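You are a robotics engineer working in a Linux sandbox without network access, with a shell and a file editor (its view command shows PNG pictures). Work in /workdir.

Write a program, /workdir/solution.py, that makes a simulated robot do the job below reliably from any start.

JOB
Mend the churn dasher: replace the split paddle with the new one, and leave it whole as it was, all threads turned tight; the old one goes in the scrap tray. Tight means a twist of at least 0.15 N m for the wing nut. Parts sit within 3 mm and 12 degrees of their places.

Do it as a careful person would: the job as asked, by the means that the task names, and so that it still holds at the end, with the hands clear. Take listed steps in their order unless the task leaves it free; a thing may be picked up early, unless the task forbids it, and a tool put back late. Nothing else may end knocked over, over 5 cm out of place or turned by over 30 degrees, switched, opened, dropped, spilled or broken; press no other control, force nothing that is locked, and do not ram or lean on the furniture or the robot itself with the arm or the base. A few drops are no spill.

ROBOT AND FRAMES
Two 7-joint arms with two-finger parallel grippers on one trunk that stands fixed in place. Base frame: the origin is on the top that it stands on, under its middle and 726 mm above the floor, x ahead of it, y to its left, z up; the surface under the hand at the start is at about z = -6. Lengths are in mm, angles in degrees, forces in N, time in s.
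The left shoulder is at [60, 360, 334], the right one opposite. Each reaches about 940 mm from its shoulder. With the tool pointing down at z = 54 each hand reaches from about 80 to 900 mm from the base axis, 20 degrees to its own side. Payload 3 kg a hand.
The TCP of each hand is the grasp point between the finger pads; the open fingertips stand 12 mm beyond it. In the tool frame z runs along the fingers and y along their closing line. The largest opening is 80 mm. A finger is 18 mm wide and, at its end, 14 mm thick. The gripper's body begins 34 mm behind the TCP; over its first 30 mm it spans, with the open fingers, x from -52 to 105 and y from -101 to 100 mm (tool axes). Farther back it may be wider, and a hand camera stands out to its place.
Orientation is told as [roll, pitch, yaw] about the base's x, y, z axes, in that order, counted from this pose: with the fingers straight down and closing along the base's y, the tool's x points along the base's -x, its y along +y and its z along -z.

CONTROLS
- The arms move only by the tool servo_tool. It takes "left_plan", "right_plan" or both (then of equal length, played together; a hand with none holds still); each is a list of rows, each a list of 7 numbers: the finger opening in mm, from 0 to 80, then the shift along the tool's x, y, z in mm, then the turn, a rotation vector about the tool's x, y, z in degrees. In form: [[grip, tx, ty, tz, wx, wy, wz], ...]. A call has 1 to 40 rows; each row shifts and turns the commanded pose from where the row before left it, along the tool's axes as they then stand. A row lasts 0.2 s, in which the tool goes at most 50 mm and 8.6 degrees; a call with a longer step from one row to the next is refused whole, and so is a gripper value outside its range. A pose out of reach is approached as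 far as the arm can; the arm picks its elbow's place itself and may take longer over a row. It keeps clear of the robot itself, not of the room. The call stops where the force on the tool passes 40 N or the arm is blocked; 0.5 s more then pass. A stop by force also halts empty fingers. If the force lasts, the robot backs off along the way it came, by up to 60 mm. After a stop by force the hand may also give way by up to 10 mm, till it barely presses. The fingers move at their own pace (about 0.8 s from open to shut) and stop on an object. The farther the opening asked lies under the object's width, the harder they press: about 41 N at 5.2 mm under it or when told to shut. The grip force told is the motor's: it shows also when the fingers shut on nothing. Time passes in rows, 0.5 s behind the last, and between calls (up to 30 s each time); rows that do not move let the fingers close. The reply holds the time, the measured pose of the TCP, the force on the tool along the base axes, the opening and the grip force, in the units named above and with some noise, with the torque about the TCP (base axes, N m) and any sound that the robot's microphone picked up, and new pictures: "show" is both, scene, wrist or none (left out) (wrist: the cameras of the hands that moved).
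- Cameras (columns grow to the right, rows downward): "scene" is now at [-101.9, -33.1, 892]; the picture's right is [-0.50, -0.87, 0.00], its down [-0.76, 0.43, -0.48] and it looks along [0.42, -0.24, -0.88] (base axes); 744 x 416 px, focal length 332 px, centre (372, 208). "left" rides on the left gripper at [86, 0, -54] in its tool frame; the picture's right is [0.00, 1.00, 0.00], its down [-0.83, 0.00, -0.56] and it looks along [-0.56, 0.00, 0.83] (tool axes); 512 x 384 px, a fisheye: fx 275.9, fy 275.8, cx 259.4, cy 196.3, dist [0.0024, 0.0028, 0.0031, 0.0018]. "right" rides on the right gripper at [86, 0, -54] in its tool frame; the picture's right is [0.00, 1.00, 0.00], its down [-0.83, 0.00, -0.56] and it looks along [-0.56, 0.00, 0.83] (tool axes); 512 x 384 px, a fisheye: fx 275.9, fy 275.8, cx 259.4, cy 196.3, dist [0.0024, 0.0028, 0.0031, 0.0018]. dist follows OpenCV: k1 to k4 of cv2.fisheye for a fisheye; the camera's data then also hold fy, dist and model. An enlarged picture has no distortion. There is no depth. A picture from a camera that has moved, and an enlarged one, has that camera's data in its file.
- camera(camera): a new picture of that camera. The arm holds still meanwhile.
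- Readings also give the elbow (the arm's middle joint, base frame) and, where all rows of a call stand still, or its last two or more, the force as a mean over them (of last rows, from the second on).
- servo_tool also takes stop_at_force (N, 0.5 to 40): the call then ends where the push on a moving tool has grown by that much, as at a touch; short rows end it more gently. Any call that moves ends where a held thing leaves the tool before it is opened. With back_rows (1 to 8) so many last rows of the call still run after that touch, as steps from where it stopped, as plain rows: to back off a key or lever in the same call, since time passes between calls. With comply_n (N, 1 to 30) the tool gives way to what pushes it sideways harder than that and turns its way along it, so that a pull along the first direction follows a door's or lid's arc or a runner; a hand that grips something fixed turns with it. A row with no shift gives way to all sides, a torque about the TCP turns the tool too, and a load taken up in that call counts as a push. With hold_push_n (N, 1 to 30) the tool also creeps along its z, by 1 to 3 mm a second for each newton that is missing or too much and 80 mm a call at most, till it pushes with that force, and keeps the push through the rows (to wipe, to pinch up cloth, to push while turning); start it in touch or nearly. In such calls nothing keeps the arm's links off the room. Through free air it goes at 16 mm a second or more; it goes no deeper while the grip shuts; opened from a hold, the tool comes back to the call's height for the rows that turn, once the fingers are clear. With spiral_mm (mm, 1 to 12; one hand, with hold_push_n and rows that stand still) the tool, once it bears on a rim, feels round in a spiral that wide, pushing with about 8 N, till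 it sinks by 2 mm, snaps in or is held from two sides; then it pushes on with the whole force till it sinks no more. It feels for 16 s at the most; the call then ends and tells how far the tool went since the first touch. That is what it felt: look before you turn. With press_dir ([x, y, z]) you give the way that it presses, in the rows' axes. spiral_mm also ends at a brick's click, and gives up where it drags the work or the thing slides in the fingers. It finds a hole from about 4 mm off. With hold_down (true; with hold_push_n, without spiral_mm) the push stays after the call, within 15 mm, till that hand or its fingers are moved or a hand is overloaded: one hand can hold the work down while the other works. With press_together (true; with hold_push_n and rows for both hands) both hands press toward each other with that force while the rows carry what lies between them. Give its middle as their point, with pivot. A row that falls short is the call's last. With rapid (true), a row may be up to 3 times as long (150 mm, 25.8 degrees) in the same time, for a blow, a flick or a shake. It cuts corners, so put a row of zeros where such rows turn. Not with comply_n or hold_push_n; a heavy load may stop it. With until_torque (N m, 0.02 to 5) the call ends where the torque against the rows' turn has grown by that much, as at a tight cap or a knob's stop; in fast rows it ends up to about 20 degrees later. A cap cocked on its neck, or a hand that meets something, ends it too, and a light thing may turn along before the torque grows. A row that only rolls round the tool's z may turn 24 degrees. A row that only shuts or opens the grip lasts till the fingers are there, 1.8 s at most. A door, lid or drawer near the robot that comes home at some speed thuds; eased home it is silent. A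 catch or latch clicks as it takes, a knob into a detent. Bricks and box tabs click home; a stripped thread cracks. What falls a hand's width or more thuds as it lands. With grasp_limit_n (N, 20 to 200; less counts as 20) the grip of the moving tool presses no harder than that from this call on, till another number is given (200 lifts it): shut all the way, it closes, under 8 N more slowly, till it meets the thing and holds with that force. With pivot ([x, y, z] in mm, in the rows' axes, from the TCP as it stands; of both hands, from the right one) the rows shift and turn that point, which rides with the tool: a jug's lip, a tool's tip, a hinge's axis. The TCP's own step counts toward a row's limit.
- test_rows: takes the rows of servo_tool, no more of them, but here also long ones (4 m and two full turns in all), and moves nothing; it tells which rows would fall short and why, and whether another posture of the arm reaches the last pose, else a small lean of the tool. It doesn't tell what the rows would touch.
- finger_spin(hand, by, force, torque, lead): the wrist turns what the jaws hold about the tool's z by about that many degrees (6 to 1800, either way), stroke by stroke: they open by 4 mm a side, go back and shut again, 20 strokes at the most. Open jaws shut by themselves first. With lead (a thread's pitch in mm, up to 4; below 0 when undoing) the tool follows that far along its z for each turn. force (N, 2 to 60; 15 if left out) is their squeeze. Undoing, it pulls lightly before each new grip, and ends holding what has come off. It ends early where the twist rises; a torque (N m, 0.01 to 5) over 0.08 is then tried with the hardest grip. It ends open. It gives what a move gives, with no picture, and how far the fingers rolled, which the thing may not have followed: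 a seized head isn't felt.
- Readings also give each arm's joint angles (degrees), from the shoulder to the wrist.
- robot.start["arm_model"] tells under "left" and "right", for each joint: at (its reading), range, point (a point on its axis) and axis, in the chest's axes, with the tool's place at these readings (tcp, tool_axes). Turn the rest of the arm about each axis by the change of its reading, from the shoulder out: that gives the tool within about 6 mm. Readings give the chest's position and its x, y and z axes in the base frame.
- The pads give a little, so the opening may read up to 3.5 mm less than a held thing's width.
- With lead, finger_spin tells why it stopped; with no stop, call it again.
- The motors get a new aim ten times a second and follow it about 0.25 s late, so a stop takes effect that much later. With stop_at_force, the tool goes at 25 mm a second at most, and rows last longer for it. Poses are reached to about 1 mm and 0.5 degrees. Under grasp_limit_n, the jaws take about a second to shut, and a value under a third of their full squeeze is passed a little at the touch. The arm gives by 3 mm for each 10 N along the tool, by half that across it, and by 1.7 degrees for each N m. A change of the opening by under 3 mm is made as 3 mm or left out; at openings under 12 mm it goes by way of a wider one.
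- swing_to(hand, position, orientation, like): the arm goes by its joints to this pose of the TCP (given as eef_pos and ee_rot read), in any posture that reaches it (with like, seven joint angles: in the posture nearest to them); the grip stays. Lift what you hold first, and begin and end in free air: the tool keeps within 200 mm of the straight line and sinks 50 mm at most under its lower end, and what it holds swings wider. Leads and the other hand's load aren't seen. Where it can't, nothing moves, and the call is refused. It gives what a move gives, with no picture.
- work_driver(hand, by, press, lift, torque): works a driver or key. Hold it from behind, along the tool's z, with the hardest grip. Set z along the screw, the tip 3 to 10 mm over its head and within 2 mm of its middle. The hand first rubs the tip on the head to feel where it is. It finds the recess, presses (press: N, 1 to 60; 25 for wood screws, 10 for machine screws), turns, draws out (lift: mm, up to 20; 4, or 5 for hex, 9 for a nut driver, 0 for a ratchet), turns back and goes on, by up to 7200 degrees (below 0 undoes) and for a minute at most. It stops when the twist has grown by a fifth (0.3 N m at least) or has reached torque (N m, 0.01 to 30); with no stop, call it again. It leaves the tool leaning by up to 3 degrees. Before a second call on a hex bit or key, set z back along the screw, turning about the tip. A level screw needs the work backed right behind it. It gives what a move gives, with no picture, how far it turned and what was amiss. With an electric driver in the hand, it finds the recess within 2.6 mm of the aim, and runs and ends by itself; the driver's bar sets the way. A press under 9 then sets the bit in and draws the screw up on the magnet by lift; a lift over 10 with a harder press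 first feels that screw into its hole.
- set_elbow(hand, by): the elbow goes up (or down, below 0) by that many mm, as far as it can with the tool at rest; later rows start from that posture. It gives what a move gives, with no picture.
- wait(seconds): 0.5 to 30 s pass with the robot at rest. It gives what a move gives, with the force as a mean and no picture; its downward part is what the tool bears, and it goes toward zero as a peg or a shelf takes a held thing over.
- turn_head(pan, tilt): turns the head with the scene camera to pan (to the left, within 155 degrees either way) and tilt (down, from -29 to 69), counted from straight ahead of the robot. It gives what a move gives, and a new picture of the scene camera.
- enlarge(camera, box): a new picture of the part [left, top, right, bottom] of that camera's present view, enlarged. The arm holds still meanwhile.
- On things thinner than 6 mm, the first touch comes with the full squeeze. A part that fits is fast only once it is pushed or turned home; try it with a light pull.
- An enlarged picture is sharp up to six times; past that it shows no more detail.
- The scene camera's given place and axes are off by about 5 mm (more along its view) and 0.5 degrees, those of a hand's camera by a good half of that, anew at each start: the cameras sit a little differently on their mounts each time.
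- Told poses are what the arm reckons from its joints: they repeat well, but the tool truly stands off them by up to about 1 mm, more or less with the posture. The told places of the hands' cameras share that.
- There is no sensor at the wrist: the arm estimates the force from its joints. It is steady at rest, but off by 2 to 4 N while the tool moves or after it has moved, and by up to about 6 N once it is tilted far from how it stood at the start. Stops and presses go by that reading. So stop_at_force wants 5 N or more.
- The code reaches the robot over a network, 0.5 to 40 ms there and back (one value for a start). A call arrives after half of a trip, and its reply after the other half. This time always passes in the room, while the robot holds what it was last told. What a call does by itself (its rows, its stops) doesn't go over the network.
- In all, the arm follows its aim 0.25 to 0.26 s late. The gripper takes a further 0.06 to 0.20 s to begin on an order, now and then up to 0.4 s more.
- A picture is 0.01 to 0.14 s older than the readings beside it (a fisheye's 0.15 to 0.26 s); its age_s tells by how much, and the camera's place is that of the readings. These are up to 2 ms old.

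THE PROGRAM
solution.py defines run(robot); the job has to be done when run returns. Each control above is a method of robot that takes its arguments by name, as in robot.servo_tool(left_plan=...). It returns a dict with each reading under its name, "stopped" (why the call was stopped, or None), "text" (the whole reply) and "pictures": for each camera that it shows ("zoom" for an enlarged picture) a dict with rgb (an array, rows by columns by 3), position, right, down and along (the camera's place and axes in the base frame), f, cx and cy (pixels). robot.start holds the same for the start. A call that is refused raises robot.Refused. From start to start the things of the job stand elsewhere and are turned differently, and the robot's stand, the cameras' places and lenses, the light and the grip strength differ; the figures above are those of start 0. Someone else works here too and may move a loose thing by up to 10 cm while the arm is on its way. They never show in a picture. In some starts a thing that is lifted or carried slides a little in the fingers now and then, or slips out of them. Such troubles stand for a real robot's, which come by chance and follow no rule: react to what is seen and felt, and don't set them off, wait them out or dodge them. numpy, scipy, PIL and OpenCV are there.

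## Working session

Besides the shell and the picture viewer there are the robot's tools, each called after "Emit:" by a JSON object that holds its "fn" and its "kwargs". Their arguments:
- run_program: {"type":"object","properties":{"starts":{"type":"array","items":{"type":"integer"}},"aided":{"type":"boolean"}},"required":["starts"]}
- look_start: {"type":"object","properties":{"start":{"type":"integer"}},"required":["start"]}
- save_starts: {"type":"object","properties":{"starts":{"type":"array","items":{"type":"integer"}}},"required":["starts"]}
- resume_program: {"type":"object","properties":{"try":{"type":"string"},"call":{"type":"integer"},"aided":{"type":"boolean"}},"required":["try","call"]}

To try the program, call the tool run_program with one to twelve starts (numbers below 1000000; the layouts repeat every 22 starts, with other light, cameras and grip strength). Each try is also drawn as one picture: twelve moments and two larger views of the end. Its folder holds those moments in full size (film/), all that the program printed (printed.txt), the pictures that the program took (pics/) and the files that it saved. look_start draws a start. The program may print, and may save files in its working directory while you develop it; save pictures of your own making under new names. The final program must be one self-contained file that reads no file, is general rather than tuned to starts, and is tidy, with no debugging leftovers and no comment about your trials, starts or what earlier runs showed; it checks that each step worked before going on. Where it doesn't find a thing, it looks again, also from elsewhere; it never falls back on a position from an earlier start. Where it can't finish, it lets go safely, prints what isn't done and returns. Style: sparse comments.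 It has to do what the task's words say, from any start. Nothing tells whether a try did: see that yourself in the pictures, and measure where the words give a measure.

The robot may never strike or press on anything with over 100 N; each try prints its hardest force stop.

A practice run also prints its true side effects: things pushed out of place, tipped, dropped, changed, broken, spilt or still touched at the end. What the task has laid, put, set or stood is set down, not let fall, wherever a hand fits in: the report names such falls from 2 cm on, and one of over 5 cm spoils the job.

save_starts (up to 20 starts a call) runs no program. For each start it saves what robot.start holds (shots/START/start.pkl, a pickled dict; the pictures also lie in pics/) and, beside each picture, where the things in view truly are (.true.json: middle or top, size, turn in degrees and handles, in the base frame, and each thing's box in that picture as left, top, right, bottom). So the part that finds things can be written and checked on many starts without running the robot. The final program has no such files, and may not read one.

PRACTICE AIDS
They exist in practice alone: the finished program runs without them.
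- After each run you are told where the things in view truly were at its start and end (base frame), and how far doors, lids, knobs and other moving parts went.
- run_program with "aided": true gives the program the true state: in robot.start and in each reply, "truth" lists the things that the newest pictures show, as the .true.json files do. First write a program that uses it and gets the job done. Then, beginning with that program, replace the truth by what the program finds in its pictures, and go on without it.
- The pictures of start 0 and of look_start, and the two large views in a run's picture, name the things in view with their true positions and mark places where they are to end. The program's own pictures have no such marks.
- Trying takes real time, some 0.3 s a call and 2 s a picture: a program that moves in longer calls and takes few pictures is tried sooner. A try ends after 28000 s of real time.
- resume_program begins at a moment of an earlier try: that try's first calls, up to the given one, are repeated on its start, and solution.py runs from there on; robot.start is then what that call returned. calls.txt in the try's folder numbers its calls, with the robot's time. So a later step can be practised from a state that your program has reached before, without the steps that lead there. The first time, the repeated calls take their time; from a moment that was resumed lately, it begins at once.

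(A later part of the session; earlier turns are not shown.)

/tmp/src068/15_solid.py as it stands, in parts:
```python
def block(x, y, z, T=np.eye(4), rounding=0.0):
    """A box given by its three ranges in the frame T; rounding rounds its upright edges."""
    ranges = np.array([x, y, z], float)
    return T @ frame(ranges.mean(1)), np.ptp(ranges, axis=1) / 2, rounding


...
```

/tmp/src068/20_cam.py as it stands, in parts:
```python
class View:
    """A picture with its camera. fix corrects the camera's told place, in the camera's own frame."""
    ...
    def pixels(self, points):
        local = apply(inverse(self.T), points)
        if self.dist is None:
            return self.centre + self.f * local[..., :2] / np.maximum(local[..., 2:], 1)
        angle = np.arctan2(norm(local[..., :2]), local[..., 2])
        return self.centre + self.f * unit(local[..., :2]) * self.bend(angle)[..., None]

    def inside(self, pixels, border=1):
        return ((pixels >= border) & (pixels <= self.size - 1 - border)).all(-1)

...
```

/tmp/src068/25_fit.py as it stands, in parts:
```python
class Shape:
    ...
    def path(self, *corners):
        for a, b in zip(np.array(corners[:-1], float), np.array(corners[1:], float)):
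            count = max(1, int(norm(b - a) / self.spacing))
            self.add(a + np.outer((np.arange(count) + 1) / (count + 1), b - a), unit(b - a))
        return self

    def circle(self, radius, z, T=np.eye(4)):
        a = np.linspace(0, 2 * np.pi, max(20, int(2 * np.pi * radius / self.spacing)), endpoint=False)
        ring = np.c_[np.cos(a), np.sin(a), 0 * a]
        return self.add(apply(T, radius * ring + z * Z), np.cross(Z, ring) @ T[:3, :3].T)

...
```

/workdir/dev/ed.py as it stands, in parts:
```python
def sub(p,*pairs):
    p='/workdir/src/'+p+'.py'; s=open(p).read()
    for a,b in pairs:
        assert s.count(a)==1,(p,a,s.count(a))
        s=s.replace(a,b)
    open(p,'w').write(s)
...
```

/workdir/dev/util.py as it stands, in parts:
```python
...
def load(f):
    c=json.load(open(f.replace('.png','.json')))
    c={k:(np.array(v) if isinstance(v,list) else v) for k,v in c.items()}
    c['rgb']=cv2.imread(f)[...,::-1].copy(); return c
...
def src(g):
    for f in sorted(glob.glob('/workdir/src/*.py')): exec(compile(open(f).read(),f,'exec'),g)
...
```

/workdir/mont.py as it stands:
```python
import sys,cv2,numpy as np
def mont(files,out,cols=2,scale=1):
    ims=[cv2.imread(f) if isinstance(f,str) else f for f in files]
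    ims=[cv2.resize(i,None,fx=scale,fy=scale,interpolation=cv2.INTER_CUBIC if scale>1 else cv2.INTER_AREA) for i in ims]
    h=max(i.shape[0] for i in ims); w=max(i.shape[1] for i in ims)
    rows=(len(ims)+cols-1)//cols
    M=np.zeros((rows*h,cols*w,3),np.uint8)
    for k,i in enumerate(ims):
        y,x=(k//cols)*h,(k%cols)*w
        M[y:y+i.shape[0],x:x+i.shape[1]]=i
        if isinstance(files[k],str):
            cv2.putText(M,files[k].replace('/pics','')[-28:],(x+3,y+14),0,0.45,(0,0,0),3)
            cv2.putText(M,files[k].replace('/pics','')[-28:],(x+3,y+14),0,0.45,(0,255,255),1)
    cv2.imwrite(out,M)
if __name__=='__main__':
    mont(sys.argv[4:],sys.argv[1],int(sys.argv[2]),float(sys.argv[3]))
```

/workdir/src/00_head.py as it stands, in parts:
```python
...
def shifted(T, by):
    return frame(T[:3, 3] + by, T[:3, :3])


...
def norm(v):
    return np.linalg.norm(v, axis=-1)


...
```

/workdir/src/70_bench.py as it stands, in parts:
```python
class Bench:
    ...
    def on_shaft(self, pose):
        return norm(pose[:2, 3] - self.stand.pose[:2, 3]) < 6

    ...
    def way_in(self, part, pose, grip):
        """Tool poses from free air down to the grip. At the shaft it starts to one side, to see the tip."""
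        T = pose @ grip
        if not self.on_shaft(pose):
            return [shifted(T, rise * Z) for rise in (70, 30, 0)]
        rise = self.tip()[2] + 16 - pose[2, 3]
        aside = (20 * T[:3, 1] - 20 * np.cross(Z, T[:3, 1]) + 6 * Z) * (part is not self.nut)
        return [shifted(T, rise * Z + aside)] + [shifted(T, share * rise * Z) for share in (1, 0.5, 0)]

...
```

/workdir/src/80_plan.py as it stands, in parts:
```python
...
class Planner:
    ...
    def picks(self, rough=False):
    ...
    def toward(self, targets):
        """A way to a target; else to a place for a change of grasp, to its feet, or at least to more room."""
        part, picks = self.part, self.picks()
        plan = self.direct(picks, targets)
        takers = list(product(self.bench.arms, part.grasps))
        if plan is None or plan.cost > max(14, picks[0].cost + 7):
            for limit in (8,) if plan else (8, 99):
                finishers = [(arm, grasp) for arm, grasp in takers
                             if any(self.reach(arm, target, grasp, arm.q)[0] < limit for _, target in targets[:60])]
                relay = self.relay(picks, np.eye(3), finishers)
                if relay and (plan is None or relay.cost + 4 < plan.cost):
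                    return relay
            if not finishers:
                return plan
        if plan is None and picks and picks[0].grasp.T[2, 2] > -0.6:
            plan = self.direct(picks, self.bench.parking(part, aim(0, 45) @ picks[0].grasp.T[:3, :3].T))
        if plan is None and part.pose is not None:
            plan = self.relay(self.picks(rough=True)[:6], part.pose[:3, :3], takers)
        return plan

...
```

```bash
cd /workdir && cat src/15_solid.py src/35_spot.py src/40_things.py && cat dev/t78.py && cat dev/e71.py
```

```text
def block(x, y, z, T=np.eye(4), rounding=0.0):
    """A box given by its three ranges in the frame T; rounding rounds its upright edges."""
    ranges = np.array([x, y, z], float)
    return T @ frame(ranges.mean(1)), np.ptp(ranges, axis=1) / 2, rounding


def drum(radius, z, T=np.eye(4)):
    return block((-radius, radius), (-radius, radius), z, T, radius)


def placed(T, solids):
    return [(T @ own, half, rounding) for own, half, rounding in solids]


def distance(points, solids):
    """Signed distance from each point to the nearest solid."""
    flat = np.asarray(points, np.float32).reshape(-1, 3).T
    least = np.full(flat.shape[1], 1e4, np.float32)
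    for T, half, rounding in solids:
        back = inverse(T).astype(np.float32)
        x, y, z = np.abs(back[:3, :3] @ flat + back[:3, 3:]) - np.float32(half - (rounding, rounding, 0))[:, None]
        side = np.hypot(np.maximum(x, 0), np.maximum(y, 0)) + np.minimum(np.maximum(x, y), 0) - np.float32(rounding)
        least = np.minimum(least, np.hypot(np.maximum(side, 0), np.maximum(z, 0)) + np.minimum(np.maximum(side, z), 0))
    return least.reshape(np.shape(points)[:-1])




def lattice(xs, ys, z):
    return [(x, y, z) for x in xs for y in ys]


class Overview:
    """A whole picture, with each pixel's colour taken relative to the table's."""

    def __init__(self, view, table, solids, balls, near):
        self.view, self.table, self.near = view, table, near
        self.grid = np.dstack(np.meshgrid(*map(np.arange, view.size)))
        self.ground = view.on_level(self.grid, table)[..., :2]
        self.free = ~self.covered(solids, balls)
        far = norm(self.ground - near)[self.free]
        colours = np.log(cv2.GaussianBlur(view.rgb, (0, 0), 0.7) + 4)
        red, green, blue = np.moveaxis(colours - np.median(colours[self.free][far <= np.quantile(far, 0.3)], 0), 2, 0)
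        self.light, self.pale, self.green = green, blue - red, green - red

    def covered(self, solids, balls):
        rays = self.view.rays(self.grid[2::4, 2::4]).astype(np.float32)
        hit, depth = np.zeros(rays.shape[:2], bool), np.full(rays.shape[:2], 25.0)
        for _ in range(40):
            gap = distance(self.view.eye + rays * depth[..., None], solids)
            hit |= gap < 2 + depth / 100
            depth += np.clip(gap, 4, 300)
        for centre, radius in balls:
            span = norm(centre - self.view.eye)
            if span > radius + 20:
                hit |= rays @ (centre - self.view.eye) > np.sqrt(span**2 - (1.15 * radius) ** 2)
        return cv2.resize(np.uint8(hit), self.view.size, interpolation=cv2.INTER_NEAREST) > 0

    def match(self, evidence, on, off):
        """The pose on the table that best puts the marks on onto the evidence and the marks off beside it."""
        spots = self.ground[(evidence > 0) & self.free & (norm(self.ground) < 1200)]
        if len(spots) < 50:
            return None, 0.0
        marks = np.vstack([on, off])
        weights = np.r_[np.full(len(on), 0.5 / len(on)), np.full(len(off), -0.5 / len(off))]
        evidence = cv2.GaussianBlur(np.float32(np.clip(evidence, -1, 1) * self.free), (0, 0), 1.5)
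        rng, scale = np.random.default_rng(0), np.array([marks[:, 0].max(), marks[:, 0].max(), 1.5])
        trials = np.c_[rng.choice(spots, 30000), rng.uniform(0, 7, 30000)] + rng.normal(0, scale / 2, (30000, 3))
        for spread in (0.15, 0.1, 0.06, 0.03, 0.015, 0.01):
            flat = (marks[:, 0] + 1j * marks[:, 1]) * np.exp(1j * trials[:, 2:]) + trials[:, :1] + 1j * trials[:, 1:2]
            pixels = self.view.pixels(np.dstack([flat.real, flat.imag, 0 * flat.real + marks[:, 2] + self.table]))
            worth = (self.view.sample(pixels, evidence) * self.view.inside(pixels)) @ weights
            best = trials[np.argsort(-worth)[:int(1000 * spread)]]
            trials = np.vstack([best, np.resize(best, (4000, 3)) + rng.normal(0, spread * scale, (4000, 3))])
        return frame((*best[0, :2], self.table), turn(Z, np.degrees(best[0, 2]))), worth.max()

    def tray(self):
        xs, ys = np.linspace(-70, 70, 6), np.linspace(-46, 46, 5)
        return self.match(5 * (self.pale - 0.65), lattice(xs, ys, 33),
                          lattice(xs, (-68, 68), 33) + lattice((-93, 93), ys, 33))

    def leaflet(self):
        paper = ndimage.minimum_filter(self.light + np.minimum(self.pale, 0.4), 3)
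        gutters = lattice((-195, -105, 0, 105, 195), (20, 110, 240), 0) + lattice((40, 110, 180), (285,), 0)
        drawings = lattice((-150, -50, 50, 150), (200,), 0) + lattice((50, 150), (55, 70), 0)
        around = lattice(np.linspace(-190, 190, 5), (-15,), 0) + lattice((-228, 228), (10, 60, 120, 180), 0)
        return self.match(3 * (paper - 0.4), apply(BOARD, gutters), apply(BOARD, drawings + around))

    def wall_votes(self):
        """Points on the table's level, and whether each shows the wall's colour."""
        keep = (self.free & (norm(self.ground) < 1100))[::5, ::5]
        return self.ground[::5, ::5][keep], ((self.green > 0.09) & (self.green > 0.58 * self.pale))[::5, ::5][keep]

    def bare(self):
        groove = ndimage.black_tophat(self.light, 7) > 0.16
        return self.free & (abs(self.light) < 0.6) & (abs(self.pale) < 0.2) & (abs(self.green) < 0.09) & ~groove

    def specks(self, strength, size):
        """The middles of patches, about size mm across, that stand out by their strength; the clearest first."""
        span = size * self.view.f[0] / (self.view.eye[2] - self.table)
        standing = ndimage.white_tophat(np.maximum(strength, 0), int(50 * span / size))
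        standing, found = standing * self.free * (norm(self.ground) < 1350), []
        for floor in (0.8, 1.3):
            weight = np.clip(standing - floor, 0, 2)
            labels, _ = ndimage.label((ndimage.distance_transform_edt(weight == 0) < span / 6) & weight.any())
            for label, box in enumerate(ndimage.find_objects(labels), 1):
                patch = weight[box] * (labels[box] == label)
                middle = self.grid[box][patch > 0].mean(0)
                if 0.3 < max(patch.shape) / span < 2.6 and all(norm(middle - other) > span / 4 for _, other in found):
                    far = norm(self.view.on_level(middle, self.table)[:2] - self.near)
                    found.append((min(patch.sum(), span**2 / 10) / (1 + (far / 350) ** 2), middle))
        return [middle for _, middle in sorted(found, key=lambda speck: -speck[0])]

    def wood(self):
        return np.minimum(self.light / 0.35, 1 + self.green / 0.03) - np.maximum(self.pale - 0.08, 0) / 0.08

    def dark(self):
        return -self.light / 0.35

    def white(self):
        return np.minimum(self.light / 0.3, self.pale / 0.13)

    def brass(self):
        return -self.pale / 0.18

    def steel(self):
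        return np.maximum(abs(self.light - ndimage.uniform_filter(self.light, 31)) / 0.2, self.pale / 0.1)


def wall_solids(points, votes):
    """The half of the room that lies beyond the wall, if one is in view."""
    best, solids = 150, []
    for yaw in range(0, 360, 2):
        depth = points @ turn(Z, yaw)[:2, 0]
        order = np.argsort(-depth)
        tally = np.cumsum(np.where(votes[order], 1, -1)) * (depth[order] > 100)
        if tally.max() > best:
            best, start = tally.max(), depth[order][tally.argmax()] + 5
            solids = [block((start, 3000), (-3000, 3000), (-800, 2000), frame(R=turn(Z, yaw)))]
    return solids


class Thing:
    """Something on the table. pose is None while it is in a hand, or lost since it was at the point last."""

    def __init__(self, name, shape):
        self.name, self.shape, self.pose, self.last, self.round = name, shape, None, 350 * X, False
        self.size, _, self.height = np.ptp(shape.points, axis=0)
        self.middle, self.good_fit = self.height / 2 * Z, 0.5 if self.size > 60 else 0.28

    def centre(self):
        return apply(self.pose, self.middle)

    def solids(self):
        return [] if self.pose is None else placed(self.pose, self.shape.solids)

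    def lose(self, T):
        self.pose, self.last = None, T[:3, 3]


class Part(Thing):
    """seat is its pose on the dasher, where it may be turned by any of turns; fallen are the ways it can lie."""

    def __init__(self, name, shape, tint, seat, turns, grasps, fallen):
        super().__init__(name, shape)
        self.tint, self.seat, self.grasps, self.fallen = tint, seat, grasps, fallen
        self.turns = [frame(R=turn(Z, yaw)) for yaw in turns]
        self.flips, self.sweeps = [np.eye(4), frame(2 * self.middle, turn(Y, 180))], ()

    def resting(self, point, R):
        """Its pose with the axes R, its middle over the point and its lowest edge at the point's level."""
        return frame(point - (*(R @ self.middle)[:2], (self.shape.points @ R[2]).min()), R)

    def pinches(self):
        """Rough grasps from all sides of the part as it lies, good enough to shift it."""
        points, found = apply(self.pose, self.shape.points), []
        axis = self.pose[:3, 0 if abs(self.pose[2, 0]) < 0.7 else 2]
        for yaw, lean, x in product(range(0, 360, 15), (0, 25, 48), (0, 33, -33) if self.size > 60 else [0]):
            centre = apply(self.pose, self.middle + x * X)
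            centre[2] = max(points[:, 2].max() - 10, points[:, 2].min() + 15)
            T = frame(centre, aim(heading(axis) + yaw, lean))
            local = apply(inverse(T), points)
            across = local[abs(local[:, 0]) < 13, 1]
            if len(across) and np.ptp(across) < 60 and local[:, 2].min() > -32:
                T = inverse(self.pose) @ T @ frame((across.min() + across.max()) / 2 * Y)
                found.append(Grasp(T, T, np.ptp(across), np.ptp(across) + 14, abs(wrap(yaw, 90)) / 10, False))
        return found


# T is the tool's pose in the part's frame once it holds it, and take the pose in which it closes on it.
# Only a neat grasp serves at the shaft.
Grasp = namedtuple("Grasp", "T take width opening cost neat")


def grasps(yaws, lean, back, height, width, cost, neat=True):
    poses = [frame(turn(Z, yaw) @ (-back, 0, height), aim(yaw, lean)) for yaw in yaws]
    return [Grasp(T, T, width, width + 24, cost, neat) for T in poses]


def paddle(name, tint, seat):
    ends = (0, 180)
    hub = grasps(ends, 0, 0, 29, 20, 0) + grasps(ends, 40, 0, 27, 20, 0) + grasps(ends, 0, 0, 39, 20, 2)
    wing = grasps(ends, 25, 27, 28, 8, 0.5) + grasps(ends, 45, 29, 28, 8, 0.5) + grasps(ends, 0, 30, 28, 8, 1.5)
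    corner = [grasp for place in ((0, 40, 39), (25, 41, 37), (50, 42, 32), (68, 43, 29))
              for grasp in grasps(ends, *place, 8, 3)] + grasps(ends, 0, 38, 42, 8, 4.5)
    tipping = [grasp._replace(take=frame(3 * Z, turn(X, roll)) @ grasp.T, opening=52, cost=grasp.cost + 5)
               for grasp in hub[:2] + wing[:2] for roll in (20, -20)]
    shoulder = grasps((90, -90), 60, 18, 28, 20, 3, False)
    return Part(name, paddle_shape(), tint, seat, ends, hub + wing + corner + tipping + shoulder,
                [turn(X, 90), turn(Y, 90)])


def ring(name, tint, bore, height, seat):
    yaws = range(0, 360, 30)
    part = Part(name, ring_shape(11.95, bore, height), tint, seat, yaws,
                grasps(yaws, 45, 0, 15, 24, 0) + grasps(yaws, 0, 0, 14, 24, 1.5) + grasps([0], 65, 5, 10, 24, 3),
                [turn(Y, 90)])
    part.round = True
    return part


def wing_nut(seat):
    skew = (25, -25, 155, 205)
    boss = grasps((0, 180), 0, 0, 14, 16, 0) + grasps(skew, 0, 0, 14, 16, 1.5)
    nut = Part("wing nut", nut_shape(), Overview.steel, seat, range(0, 360, 30),
               [grasp._replace(opening=50) for grasp in boss],
               [turn(X, 90) @ turn(Z, roll) for roll in (-20, 0, 20)] + [turn(X, 135)])
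    nut.flips, nut.sweeps = [np.eye(4)], (30, 60, 92, 45, 0, -30, -60, -92)
    for R in nut.fallen:
        lying = nut.resting(0 * Z, R)
        T = inverse(lying) @ frame(apply(lying, 14 * Z) * (1, 1, 0) + 14.5 * Z, aim(heading(R[:, 2]), -20))
        nut.grasps.append(Grasp(T, T, 38, 56, 3, False))
    return nut
from util import *
src(globals())
ims=[]
BASE=lambda y:[block((-100,167),(y-114,y+114),(-10,4)),block((-100,140),(y-98,y+98),(0,32),rounding=20),block((-100,135),(y-80,y+80),(0,85),rounding=50),block((-100,125),(y-66,y+66),(0,147),rounding=60)]
got=[]
for run,st in (('079_start8',45),('079_start17',65),('079_start3',196)):
  m=state(run,st,globals()); b=m.bench
  for a in b.arms:
    for p in glob.glob('../runs/%s/pics/*_%s.png'%(run,a.name)):
        v=View(load(p),a.fix)
        c=np.array([60,-330,50.])
        e=v.eye-c
        if norm(e)<600 and v.inside(v.pixels(c),70): got.append((heading(e),e[2]/norm(e),p,v))
got.sort(key=lambda g:g[1]); got=got[:len(got)*2//3]
got.sort(key=lambda g:g[0]); print([(round(g[0]),round(g[1],2)) for g in got])
for i in np.linspace(0,len(got)-1,6).astype(int):
    v=got[i][3]
    o=Overview.__new__(Overview); o.view=v
    g=np.dstack(np.meshgrid(*map(np.arange,v.size)))
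    rays=v.rays(g).astype(np.float32); depth=np.full(rays.shape[:2],25.); hit=np.zeros(rays.shape[:2],bool)
    for _ in range(60):
        gap=distance(v.eye+rays*depth[...,None],BASE(-360)[1:]); hit|=gap<.5; depth+=np.clip(gap,1,300)
    im=np.uint8(v.rgb[...,::-1]).copy()
    im[hit^ndimage.binary_erosion(hit)]=(0,0,255)
    ims.append(im)
cv2.imwrite('/tmp/a.png',np.vstack([np.hstack(ims[i:i+3]) for i in range(0,len(ims),3)]))
ROBOT_SOLIDS[-2:]=BASE(360)+BASE(-360)
for run,st in (('078_start0',47),('079_start8',45),('079_start17',65),('079_start3',196),('079_start5',233)):
    m=state(run,st,globals()); b=m.bench; part=b.new; b.stand.shape=stand_shape()
    part.pose=max([d for d in fits(run,globals()) if st-3<=d['n']<=st],key=lambda d:d['out'][1])['out'][0]
    P=Planner(b,part)
    print(run,part.centre().round(),[[(round(p.cost,1),p.arm.name) for p in P.picks(r)[:4]] for r in (0,1)])


def work(self):
    bench = self.bench
    for arm in bench.arms:
        for q in ((arm.q + arm.rest) / 2, arm.rest):
            arm.swing(q, bench.space(arm, resting=False))
    bench.survey()
    self.prepare()
    part = bench.new
    rng = np.random.default_rng(int(abs(bench.stand.pose[0, 3]) * 100))
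    for trial in range(3):
        x, y = rng.uniform(80, 115), rng.uniform(5, 35)
        targets = [(0, bench.stand.pose @ frame((x, s * y, 85), turn(Z, 90 + s * rng.uniform(-30, 30) + e))) for s in (1, -1) for e in (0, 180)]
        for _ in range(5):
            try:
                plan = self.fetch(part, targets)
                break
            except Setback as setback:
                self.recover(setback)
        arm = self.arm
        with self.reaching(60):
            arm.move(plan.target @ inverse(arm.held))
            arm.load = None
            arm.grip(60)
            part.lose(arm.T)
        log("STAGED", trial)
        log("DUMP")
        for attempt in range(8):
            try:
                if part.pose is None and not self.arm.load:
                    self.find(part)
                    log("FOUND", part.pose[2, :3], part.centre())
                self.set_aside(part)
                log("RECOVERED", trial, attempt)
                break
            except Setback as setback:
                self.recover(setback)
        else:
            raise Trouble("no recovery")
Mender.work = work
```

```bash
cd /workdir && cat src/50_arm.py && cat dev/util.py && cat build.sh && ls runs | tail -30 && cat runs/082_start330017/printed.txt runs/082_start512309/printed.txt
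```

```text
def row(step):
    return (*step[:3, 3], *rotvec(step[:3, :3]))


class Camera:
    def __init__(self, robot, name):
        self.robot, self.name, self.fix = robot, name, np.eye(4)
        self.lens = View(robot.start["pictures"][name])

    def view(self):
        return View(self.robot.camera(camera=self.name)["pictures"][self.name], self.fix)

    def zoom(self, points, border):
        """An enlarged picture of the points, with so many mm around them."""
        pixels = self.lens.pixels(points)
        pad = border * self.lens.f[0] / norm(np.mean(points, 0) - self.lens.eye)
        side = min(np.ptp(pixels, axis=0).max() + 2 * pad, self.lens.size[1])
        corner = np.clip((pixels.min(0) + pixels.max(0) - side) / 2, 0, self.lens.size - side)
        box = [int(v) for v in (*corner, *(corner + side))]
        return View(self.robot.enlarge(camera=self.name, box=box)["pictures"]["zoom"], self.fix)


class Arm(Camera):
    """One arm with its gripper and hand camera. A held part is load, at the pose held in the tool's frame."""

    def __init__(self, robot, name):
        super().__init__(robot, name)
        self.kin = Kinematics(robot.start, name)
        self.mount = inverse(self.told_pose(robot.start)) @ self.lens.T
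        self.rest, self.opening, self.load, self.held, self.calibrated = np.array(REST, float), 80, None, None, False
        self.read(robot.start)
        self.grasp, self.goal, self.shunned = None, self.q, []

    def told_pose(self, reply):
        R = Rotation.from_euler("xyz", reply[self.name + "_ee_rot"], degrees=True).as_matrix()
        return frame(reply[self.name + "_eef_pos"], R @ DOWN)

    def read(self, reply):
        """Takes over the readings and tells why the call stopped, if it did."""
        self.T = self.told_pose(reply)
        self.lens.T = self.T @ self.mount
        self.q, self.force, self.moment, self.width = (
            np.array(reply[f"{self.name}_{key}"]) for key in ("joint angles", "force", "moment", "grip_width"))
        if self.load and (self.width < 3 or "left the tool" in reply["text"]):
            self.lose("slipped out of the fingers")
        if "out of reach" in reply["text"]:
            raise Setback(f"the {self.name} arm fell short")
        return reply["stopped"]

    def rows(self, steps, **options):
        plan = [[float(v) for v in (self.opening, *step)] for step in steps]
        for first in range(0, len(plan), 40):
            stopped = self.read(self.robot.servo_tool(**{self.name + "_plan": plan[first:first + 40]}, **options))
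            if stopped:
                return stopped

    def go(self, T, pace=25.0, **options):
        """Moves straight to the pose T, by pace mm a row."""
        step = inverse(self.T) @ T
        shift, twist = step[:3, 3], rotvec(step[:3, :3])
        count = int(max(norm(shift) / pace, norm(twist) / 6)) + 1
        return self.rows([(*(turn(twist, -i / count) @ shift / count), *(twist / count)) for i in range(count)],
                         **options)

    def expect(self, T, stopped):
        if stopped or norm(self.T[:3, 3] - T[:3, 3]) > 25:
            raise Setback(f"the {self.name} arm was stopped on its way")

    def move(self, T, **options):
        self.expect(T, self.go(T, **options))

    def feel(self, T, pace=5.0, force=9):
        """Moves toward the pose T; true if something touched first."""
        return bool(self.go(T, pace, stop_at_force=force))

    def roll(self, angle, pace=23.0, **options):
        """Rolls the tool, which points down, anticlockwise as seen from above."""
        count = int(abs(angle) / pace) + 1
        return self.rows([(0, 0, 0, 0, 0, -angle / count)] * count, **options)

    def wind(self, pivot, angle, **options):
        """Turns the tool about an upright thread through the pivot."""
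        count = int(abs(angle) / 8) + 1
        step = inverse(self.T) @ moved(self.T, pivot, np.r_[PITCH / 360 * Z, Z] * angle / count)
        return self.rows([row(step)] * count, **options)

    def grip(self, opening, force=GRIP):
        self.opening = opening
        self.rows([np.zeros(6)], grasp_limit_n=force)

    def hold(self, part, grasp):
        self.load, self.grasp, self.held, part.pose = part, grasp, inverse(grasp.T), None

    def lose(self, how):
        part, self.load = self.load, None
        part.lose(self.T)
        raise Setback(f"the {part.name} {how}", part)

    def swing(self, q, space):
        """Goes to the posture q by the joints or, where that is refused, along the same line by the tool."""
        poses = self.kin.frames(np.linspace(self.q, q, int(np.abs(q - self.q).sum() / 3) + 2))[-1]
        with warnings.catch_warnings(action="ignore"):
            angles = Rotation.from_matrix(poses[-1, :3, :3] @ DOWN).as_euler("xyz", degrees=True)
        try:
            stopped = self.read(self.robot.swing_to(hand=self.name, position=poses[-1, :3, 3].tolist(),
                                                    orientation=angles.tolist(), like=q.tolist()))
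        except self.robot.Refused:
            space.confirm(poses, self.width)
            stopped = self.rows([row(inverse(a) @ b) for a, b in zip(poses, poses[1:])])
        self.expect(poses[-1], stopped)

    def stray(self, q):
        """How far the arm's links are from where the posture q has them."""
        return norm(np.diff(self.kin.balls([self.q, q])[0], axis=0)).max()

    def settle(self):
        self.read(self.robot.wait(seconds=0.5))

    def twist(self):
        """The torque on the tool about the upright, as the mean of several readings."""
        return np.mean([self.robot.wait(seconds=0.5)[self.name + "_moment"][2] for _ in range(5)])

    def view(self):
        self.settle()
        return super().view()

    def zoom(self, points, border):
        self.settle()
        return super().zoom(points, border)

    def calibrate(self):
        """Finds where the hand camera truly sits from its picture of the fingers."""
        self.grip(50)
        fingers = finger_shape(50)
        view = self.zoom(apply(self.T, fingers.points), 6)
        fingers = finger_shape(self.width)
        seen, score = fit(view, fingers, self.T, freedom(8 * np.eye(3), [unit(self.T[:3, 3] - view.eye)]))
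        log("calibrate", self.name, score, seen[:3, 3] - self.T[:3, 3])
        if score > 0.55:
            self.fix, self.calibrated = inverse(view.T) @ self.T @ inverse(seen) @ view.T, True

    def blockers(self):
        load = placed(self.held, self.load.shape.solids) if self.load else []
        return placed(self.T, hand_solids(self.width) + load)
import json,pickle,glob,os,sys,time
import numpy as np,cv2
sys.path.insert(0,'/workdir')
from mont import mont
def load(f):
    c=json.load(open(f.replace('.png','.json')))
    c={k:(np.array(v) if isinstance(v,list) else v) for k,v in c.items()}
    c['rgb']=cv2.imread(f)[...,::-1].copy(); return c
def start(i): return pickle.load(open(f'/workdir/shots/{i}/start.pkl','rb'))
def truth(i):
    t=json.load(open(f'/workdir/shots/{i}/pics/000_scene.true.json'))['things']
    d={o['name']:o for o in t}; d['new']=t[0]; return d
def src(g):
    for f in sorted(glob.glob('/workdir/src/*.py')): exec(compile(open(f).read(),f,'exec'),g)
np.set_printoptions(suppress=True,linewidth=200)
def overlay(g,view,items,im=None):
    im=np.uint8(view.rgb[...,::-1]).copy() if im is None else im
    for it in items:
        shape,T=it[:2]
        p,_=shape.seen(view,T,it[2] if len(it)>2 else ())
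        for u in view.pixels(g['apply'](T,p)): cv2.circle(im,tuple(int(round(x*8)) for x in u),7,(0,0,255),-1,cv2.LINE_AA,3)
    return im
def resid(g,view,shape,T,blockers=(),width=3):
    p,t=shape.seen(view,T,blockers); px=view.pixels(g['apply'](T,p)); n=g['unit'](view.pixels(g['apply'](T,p+.1*t))-px)[:,::-1]*(1,-1)
    _,c,e=g['edge_profiles'](view,px,n,3*width,.5); tr=c*np.exp(-.5*(e/width)**2)
    return p,px,n,tr.max(1),e[np.arange(len(p)),tr.argmax(1)]
def log(*a): print(*[np.round(x,2) if isinstance(x,(float,np.floating,np.ndarray)) else x for x in a])

def state(run,n,g):
    class U(pickle.Unpickler):
        def persistent_load(self,name): return eval(name,g)
    return U(open('/workdir/runs/%s/state%s.pkl'%(run,n),'rb')).load()
def fits(run,g):
    out=[]; P=dict(zip([int(l.split()[0]) for l in open('/workdir/runs/%s/calls.txt'%run) if 'enlarge' in l],sorted(glob.glob('/workdir/runs/%s/pics/*zoom.png'%run),key=lambda p:int(os.path.basename(p).split('_')[0]))))
    with open('/workdir/runs/%s/fits.pkl'%run,'rb') as f:
        while 1:
            try: d=pickle.load(f)
            except EOFError: return out
            s=g['Shape'](); s.__dict__=d['shape']; d['shape']=s; d['png']=P.get(d['n']); out.append(d)
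def fview(d,g):
    v=g['View'](load(d['png'])); v.T=d['cam']; return v
cd /workdir; cat src/*.py $1 dev/devlog.py > solution.py; python3 -m py_compile solution.py
080_start2006
080_start2007
080_start2008
080_start2009
080_start2010
080_start2011
081_start2012
081_start2013
081_start2014
081_start2015
081_start2016
081_start2017
081_start2018
081_start2019
081_start2020
081_start2021
081_start2022
081_start2023
082_start104729
082_start215443
082_start31417
082_start330017
082_start448811
082_start512309
082_start52718
082_start640223
082_start733331
082_start77003
082_start860461
082_start999331
Trying again: the wing nut slipped out of the fingers.
Trying again: the left arm has no room to go on from here.
Trying again: no hand can bring the wing nut to its place.
Trying again: the wing nut slipped out of the fingers.
Trying again: the right arm has no room to go on from here.
Trying again: no hand can bring the wing nut to its place.
Trying again: no hand can bring the wing nut to its place.
Trying again: no hand can bring the wing nut to its place.
Trying again: no hand can bring the wing nut to its place.
Trying again: no hand can bring the wing nut to its place.
Trying again: no hand can bring the wing nut to its place.
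Trying again: no hand can bring the wing nut to its place.
Trying again: no hand can bring the wing nut to its place.
Trying again: no hand can bring the wing nut to its place.
Trying again: no hand can bring the wing nut to its place.
Trying again: no hand can bring the wing nut to its place.
Trying again: no hand can bring the wing nut to its place.
Trying again: no hand can bring the wing nut to its place.
Trying again: no hand can bring the wing nut to its place.
Trying again: no hand can bring the wing nut to its place.
Trying again: no hand can bring the wing nut to its place.
Trying again: no hand can bring the wing nut to its place.
Trying again: no hand can bring the wing nut to its place.
Trying again: no hand can bring the wing nut to its place.
Trying again: no hand can bring the wing nut to its place.
Stopped: no hand can bring the wing nut to its place. Not done: fit the wing nut, tighten the wing nut, check the dasher.
Trying again: the upper paddle slipped out of the fingers.
Trying again: the upper paddle slipped out of the fingers.
Trying again: the wing nut slipped out of the fingers.
Stopped: the wing nut is nowhere to be seen. Not done: fit the wing nut, tighten the wing nut, check the dasher.
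```

```bash
cd /workdir && cp -r src src_bak_082 && cat > /tmp/ed1.py <<'EOF'
import sys; sys.path.insert(0,'dev')
from ed import *
sub('70_bench',("""        if not self.on_shaft(pose):
            return [shifted(T, rise * Z) for rise in (70, 30, 0)]
""","""        if not self.on_shaft(pose):
            short = max(self.table + 14 - T[2, 3], 0) * (part.pose is None)  # the fingertips may land first
            return [shifted(T, (short + rise) * Z) for rise in (70, 30, 0)]
"""))
sub('80_plan',("if plan is None and picks and picks[0].grasp.T[2, 2] > -0.6:","if plan is None and picks and (part.pose is None or picks[0].grasp.T[2, 2] > -0.6):"))
EOF
python3 /tmp/ed1.py; cat dev/t79.py; cat dev/t80.py; cat dev/devlog.py; cat src/00_head.py | sed -n 1,82p; cat src/30_shapes.py
```

```text
from util import *
run=sys.argv[1]; a,b,st=map(int,sys.argv[2:5])
P=sorted(glob.glob('../runs/%s/pics/*.png'%run),key=lambda p:int(os.path.basename(p).split('_')[0]))
P=P[a:b or None:st]
ims=[]
for p in P:
    im=cv2.resize(cv2.imread(p),(260,220)); cv2.putText(im,os.path.basename(p)[:-4],(3,14),0,.5,(0,255,255),1); ims.append(im)
while len(ims)%6: ims.append(0*ims[0])
cv2.imwrite('/tmp/a.png',np.vstack([np.hstack(ims[i:i+6]) for i in range(0,len(ims),6)]))
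from util import *
src(globals())
run='082_start512309'; c=np.array([133,-267,3.])
P=sorted([p for p in glob.glob('../runs/%s/pics/*.png'%run) if 'zoom' not in p],key=lambda p:int(os.path.basename(p).split('_')[0]))[-22:]
ims=[]
for p in P:
    v=View(load(p)); u=v.pixels(c)
    if not v.inside(u,10): continue
    o=np.clip(u.astype(int)-45,0,v.size-90)
    im=cv2.resize(cv2.imread(p)[o[1]:o[1]+90,o[0]:o[0]+90],(270,270),interpolation=cv2.INTER_CUBIC)
    cv2.circle(im,tuple(((u-o)*3).astype(int)),70,(0,0,255),1)
    cv2.putText(im,os.path.basename(p)[:-4],(3,14),0,.5,(0,255,255),1); ims.append(im)
ims=ims[:10]
while len(ims)%5: ims.append(0*ims[0])
cv2.imwrite('/tmp/a.png',np.vstack([np.hstack(ims[i:i+5]) for i in range(0,len(ims),5)]))


def log(*a):
    print("%6.1f" % SPY.get("t", 0), "#%d" % SPY.get("n", 0), *[np.round(x, 2) if isinstance(x, (float, np.floating, np.ndarray)) else x for x in a], file=LOG, flush=True)
    if a[0] in ("SETBACK", "TROUBLE", "DUMP") and SPY.get("dumped") != SPY.get("n"):
        dump()


def dump():
    import pickle, sys
    SPY["dumped"] = SPY.get("n")
    f = sys._getframe(1)
    while f and not isinstance(f.f_locals.get("self", f.f_locals.get("mender")), Mender):
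        f = f.f_back
    if f is None:
        return
    class P(pickle.Pickler):
        def persistent_id(self, o):
            if isinstance(o, Spy):
                return "None"
            if callable(o) and getattr(o, "__module__", 0) == dump.__module__ and hasattr(o, "__qualname__"):
                return o.__qualname__
    try:
        with open("state%d.pkl" % SPY.get("n", 0), "wb") as out:
            P(out).dump(f.f_locals.get("self", f.f_locals.get("mender")))
    except Exception as e:
        log("no dump", e)


class Spy:
    def __init__(self, robot):
        self.robot, self.start, self.Refused = robot, robot.start, robot.Refused

    def __getattr__(self, name):
        def call(**kw):
            SPY["n"] = SPY.get("n", 0) + 1
            try:
                r = getattr(self.robot, name)(**kw)
            except self.Refused as e:
                log("REFUSED", name, str(e)[:200])
                raise
            SPY["t"] = r.get("t", SPY.get("t", 0))
            if r.get("stopped") and "as much as was asked" not in r["stopped"]:
                log("STOP", name, r["stopped"][:160])
            for line in r["text"].splitlines():
                if "sound" in line or "heard" in line:
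                    log("SOUND", line)
            if name == "enlarge":
                log("   truth", *["%s %s %s;" % (t["name"][:7], t.get("centre"), t.get("yaw", t.get("turn"))) for t in r.get("truth") or [] if t["name"] != "leaflet"])
            return r
        return call


LOG, SPY, _run = open("log.txt", "w"), {}, run
np.set_printoptions(suppress=True, linewidth=200)


def run(robot):
    import time
    try:
        _run(Spy(robot))
    finally:
        log("cpu", time.process_time())


_fit = fit


def fit(view, shape, T, ways, blockers=(), rough=False):
    import pickle, sys
    out = _fit(view, shape, T, ways, blockers, rough)
    if not rough:
        with open("fits.pkl", "ab") as f:
            pickle.dump(dict(n=SPY.get("n"), t=SPY.get("t"), cam=view.T, shape=shape.__dict__, T=T, ways=ways, blockers=blockers, out=out, by=sys._getframe(1).f_code.co_name), f)
    return out
"""Mend the churn dasher: strip the shaft, scrap the split paddle, rebuild with the new one."""
import warnings
from collections import namedtuple
from contextlib import contextmanager, suppress
from itertools import cycle, product

import cv2
import numpy as np
from scipy import ndimage
from scipy.spatial.transform import Rotation

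X, Y, Z = np.eye(3)
DOWN = np.diag([-1.0, 1.0, -1.0])
REST = (24, -15, 0, 50, 0, 110, 0)  # joint angles that lift an arm out of the head camera's way
TIP = 182.5  # height of the shaft's tip over the table
PITCH = 1.0
GRIP = 30
TIGHT = 0.15
DRAG = 4  # degrees that the nut takes the upper paddle along as it comes tight
GOOD_FIT = 0.4
PANS = (0, 60, -60, 140, -140)


class Trouble(Exception):
    """The job cannot be finished."""


class Setback(Exception):
    """A step went wrong and can be tried again after a fresh look."""

    def __init__(self, reason, missing=None):
        super().__init__(reason)
        self.missing = missing


def turn(axis, degrees):
    return Rotation.from_rotvec(np.radians(degrees) * np.asarray(axis, float)).as_matrix()


def frame(p=(0, 0, 0), R=np.eye(3)):
    T = np.eye(4)
    T[:3, :3], T[:3, 3] = R, p
    return T


def inverse(T):
    return frame(-T[:3, :3].T @ T[:3, 3], T[:3, :3].T)


def apply(T, points):
    return np.asarray(points, float) @ T[:3, :3].T + T[:3, 3]


def shifted(T, by):
    return frame(T[:3, 3] + by, T[:3, :3])


def rotvec(R):
    return Rotation.from_matrix(R).as_rotvec(degrees=True)


def heading(v):
    return np.degrees(np.arctan2(v[1], v[0]))


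def wrap(angle, period=360):
    return (angle + period / 2) % period - period / 2


def unit(v):
    return v / np.maximum(np.linalg.norm(v, axis=-1, keepdims=True), 1e-9)


def norm(v):
    return np.linalg.norm(v, axis=-1)


def aim(yaw, lean):
    """Tool axes with the camera toward the heading yaw, and the fingers leaning that way."""
    return turn(Z, yaw + 180) @ turn(Y, lean) @ DOWN


def finger_shape(opening):
    shape = Shape(spacing=0.8)
    outlines = [((8.7, 9.35, -5), (8.7, 9.35, 7)), ((8.7, 14.25, -5), (8.7, 14.2, 7)),
                ((6.5, 1, 11.45), (6.5, 12, 11.75)), ((-8.7, 0.5, -5.3), (-8.7, 7, -5.45)),
                ((-8, -0.4, -5.7), (-3, -0.4, -5.7)), ((-8, 7.95, -5.7), (8, 7.95, -5.7)),
                ((9, 17.6, -9), (10, 23.95, -20))]
    for side in (1, -1):
        for outline in outlines:
            shape.path(*[(x, side * (opening / 2 + y), z) for x, y, z in outline])
    return shape.join(Shape(spacing=3).path((17.4, -24, -35), (17.4, 24, -35)))


def hand_solids(opening):
    solids = [block((-19, 19), (-102, 102), (-95, -34))]
    for side in (1, -1):
        for x, y, z in ((9.5, (0.2, 15), (-7, 12.5)), (10, (7, 21), (-17, -5)), (11, (10, 26), (-35, -15))):
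            solids.append(block((-x, x), side * (opening / 2 + np.array(y)), z))
    return solids


def paddle_shape():
    shape = Shape([block((-46, 46), (-4, 4), (0, 36)), block((-9.9, 9.9), (-9.9, 9.9), (0, 36))], 2.0)
    quarter = [(0, 9.9), (9.9, 9.9), (9.9, 4), (46, 4), (46, 0)]
    for sx in (1, -1):
        for sy in (1, -1):
            for z in (0, 36):
                shape.path(*[(sx * x, sy * y, z) for x, y in quarter])
                shape.join(Shape(spacing=1).path((0, sy * 4.45, z), (sx * 4.45, sy * 4.45, z), (sx * 4.45, 0, z)))
                shape.join(Shape(spacing=1).path((sx * 46, 0, z), (sx * 46, sy * 4, z)))
            for x, y in quarter[1::2]:
                shape.path((sx * x, sy * y, 0), (sx * x, sy * y, 36))
            shape.circle(5, 4, frame((sx * 29, 0, 18), turn(X, 90 * sy)))
    return shape


def ring_shape(radius, bore, height, bevel=0.6):
    shape = Shape([drum(radius - bevel, (0, height)), drum(radius, (bevel, height - bevel))])
    for face, edge in ((0, bevel), (height, height - bevel)):
        shape.circle(radius, edge).circle(radius - bevel, face).circle(bore + bevel, face)
    return shape.barrel(radius, bevel, height - bevel)


def nut_shape():
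    shape = ring_shape(8.0, 3.35, 12)
    for sx in (1, -1):
        for y in (1.5, -1.5):
            for line in (((8.3, 3.3), (18.3, 9.8)), ((14.8, 19.1), (7.6, 12.4))):
                shape.path(*[(sx * x, y, z) for x, z in line])
        shape.path((sx * 19.1, 0, 11.5), (sx * 19.1, 0, 17.5))
        shape.solids.append(block((-7, 6.5), (-1.5, 1.5), (-3.4, 3.4), frame((sx * 12, 0, 11.3), turn(Y, -39 * sx))))
    return shape


def tip_shape():
    shape = Shape([drum(2.8, (161, TIP - 1.7)), drum(2, (161, TIP))], 0.5)
    return shape.circle(2, TIP).circle(3, TIP - 1.7).barrel(2.85, 165, TIP - 2)


def shaft_shape():
    shape = Shape([block((-4, 4), (-4, 4), (80, 161.4))]).join(tip_shape())
    for x in (4, -4):
        for y in (4, -4):
            shape.join(Shape(spacing=3).path((x, y, 82), (x, y, 161)))
    return shape


def stand_shape():
    cradle = [block((-x, x), (-y, y), (0, z)) for x, y, z in ((86, 50, 13), (108, 16, 13), (58, 35, 42))]
    crank = [block((0, 82), (-7, 7), (10, 42)), block((80, 139), (-14, 14), (4, 31))]
    shape = Shape([*cradle, *crank, drum(56, (0, 69)), drum(58, (55, 64)), drum(11, (69, 80))], 5.0)
    return shape.circle(55, 70).circle(52.5, 70).join(shaft_shape())


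def tray_shape():
    shape = Shape([block((-80, 80), (-55, 55), (0, 4))], 4.0)
    for side in (1, -1):
        for x, y in ((80, 55), (77, 52)):
            shape.path((side * x, -42, 35), (side * x, 42, 35)).path((-67, side * y, 35), (67, side * y, 35))
        shape.solids += [block((side * 77, side * 80), (-55, 55), (0, 35)),
                         block((-80, 80), (side * 52, side * 55), (0, 35))]
    return shape


BOARD = frame((0, -95, 0), turn(X, 61))
LEAFLET = [block((-225, 225), (-10, 315), (-25, 15), BOARD), block((-225, 225), (-95, 110), (0, 15)),
           block((-225, 225), (30, 110), (0, 240))]
```

```bash
cd /workdir/dev && cat > t81.py <<'EOF'
from util import *
src(globals())
ims=[]
BASE=lambda y:[block((-100,140),(y-98,y+98),(0,32),rounding=20),block((-100,135),(y-80,y+80),(0,85),rounding=50),block((-100,125),(y-66,y+66),(0,147),rounding=60)]
got=[]
run='082_start512309'
for p in glob.glob('../runs/%s/pics/*.png'%run):
    if 'zoom' in p: continue
    v=View(load(p)); c=np.array([90,-320,20.]); e=v.eye-c
    if v.inside(v.pixels(c),50): got.append((norm(e),p,v))
got.sort(key=lambda g:g[0]); print([(round(g[0]),g[1][-14:]) for g in got])
for _,p,v in got[:6]:
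    u=v.pixels(np.array([90,-320,20.]))
    im=cv2.resize(np.uint8(np.clip(v.rgb[...,::-1]*1.2,0,255)),None,fx=2,fy=2,interpolation=cv2.INTER_CUBIC)
    for x in range(60,181,20):
        for y in range(-460,-239,20):
            w=v.pixels(np.array([x,y,0.]))*2+.5
            cv2.circle(im,tuple(int(a) for a in w),2 if x==140 or y==-260 else 1,(0,0,255) if x==140 or y==-260 else (0,255,0),-1)
    o=np.clip((u*2).astype(int)-250,0,v.size*2-500)
    ims.append(im[o[1]:o[1]+500,o[0]:o[0]+500])
cv2.imwrite('/tmp/a.png',np.vstack([np.hstack(ims[i:i+3]) for i in range(0,len(ims),3)]))
EOF
python3 t81.py
```

```text
[(275, 's/596_left.png'), (301, 's/562_left.png'), (331, 's/479_left.png'), (337, 's/415_left.png'), (340, 's/506_left.png'), (350, 's/609_left.png'), (368, 's/429_left.png'), (932, '/455_scene.png'), (936, '/000_scene.png'), (937, '/007_scene.png'), (941, '/443_scene.png'), (941, '/009_scene.png'), (941, '/011_scene.png'), (941, '/008_scene.png'), (956, '/470_scene.png')]
```

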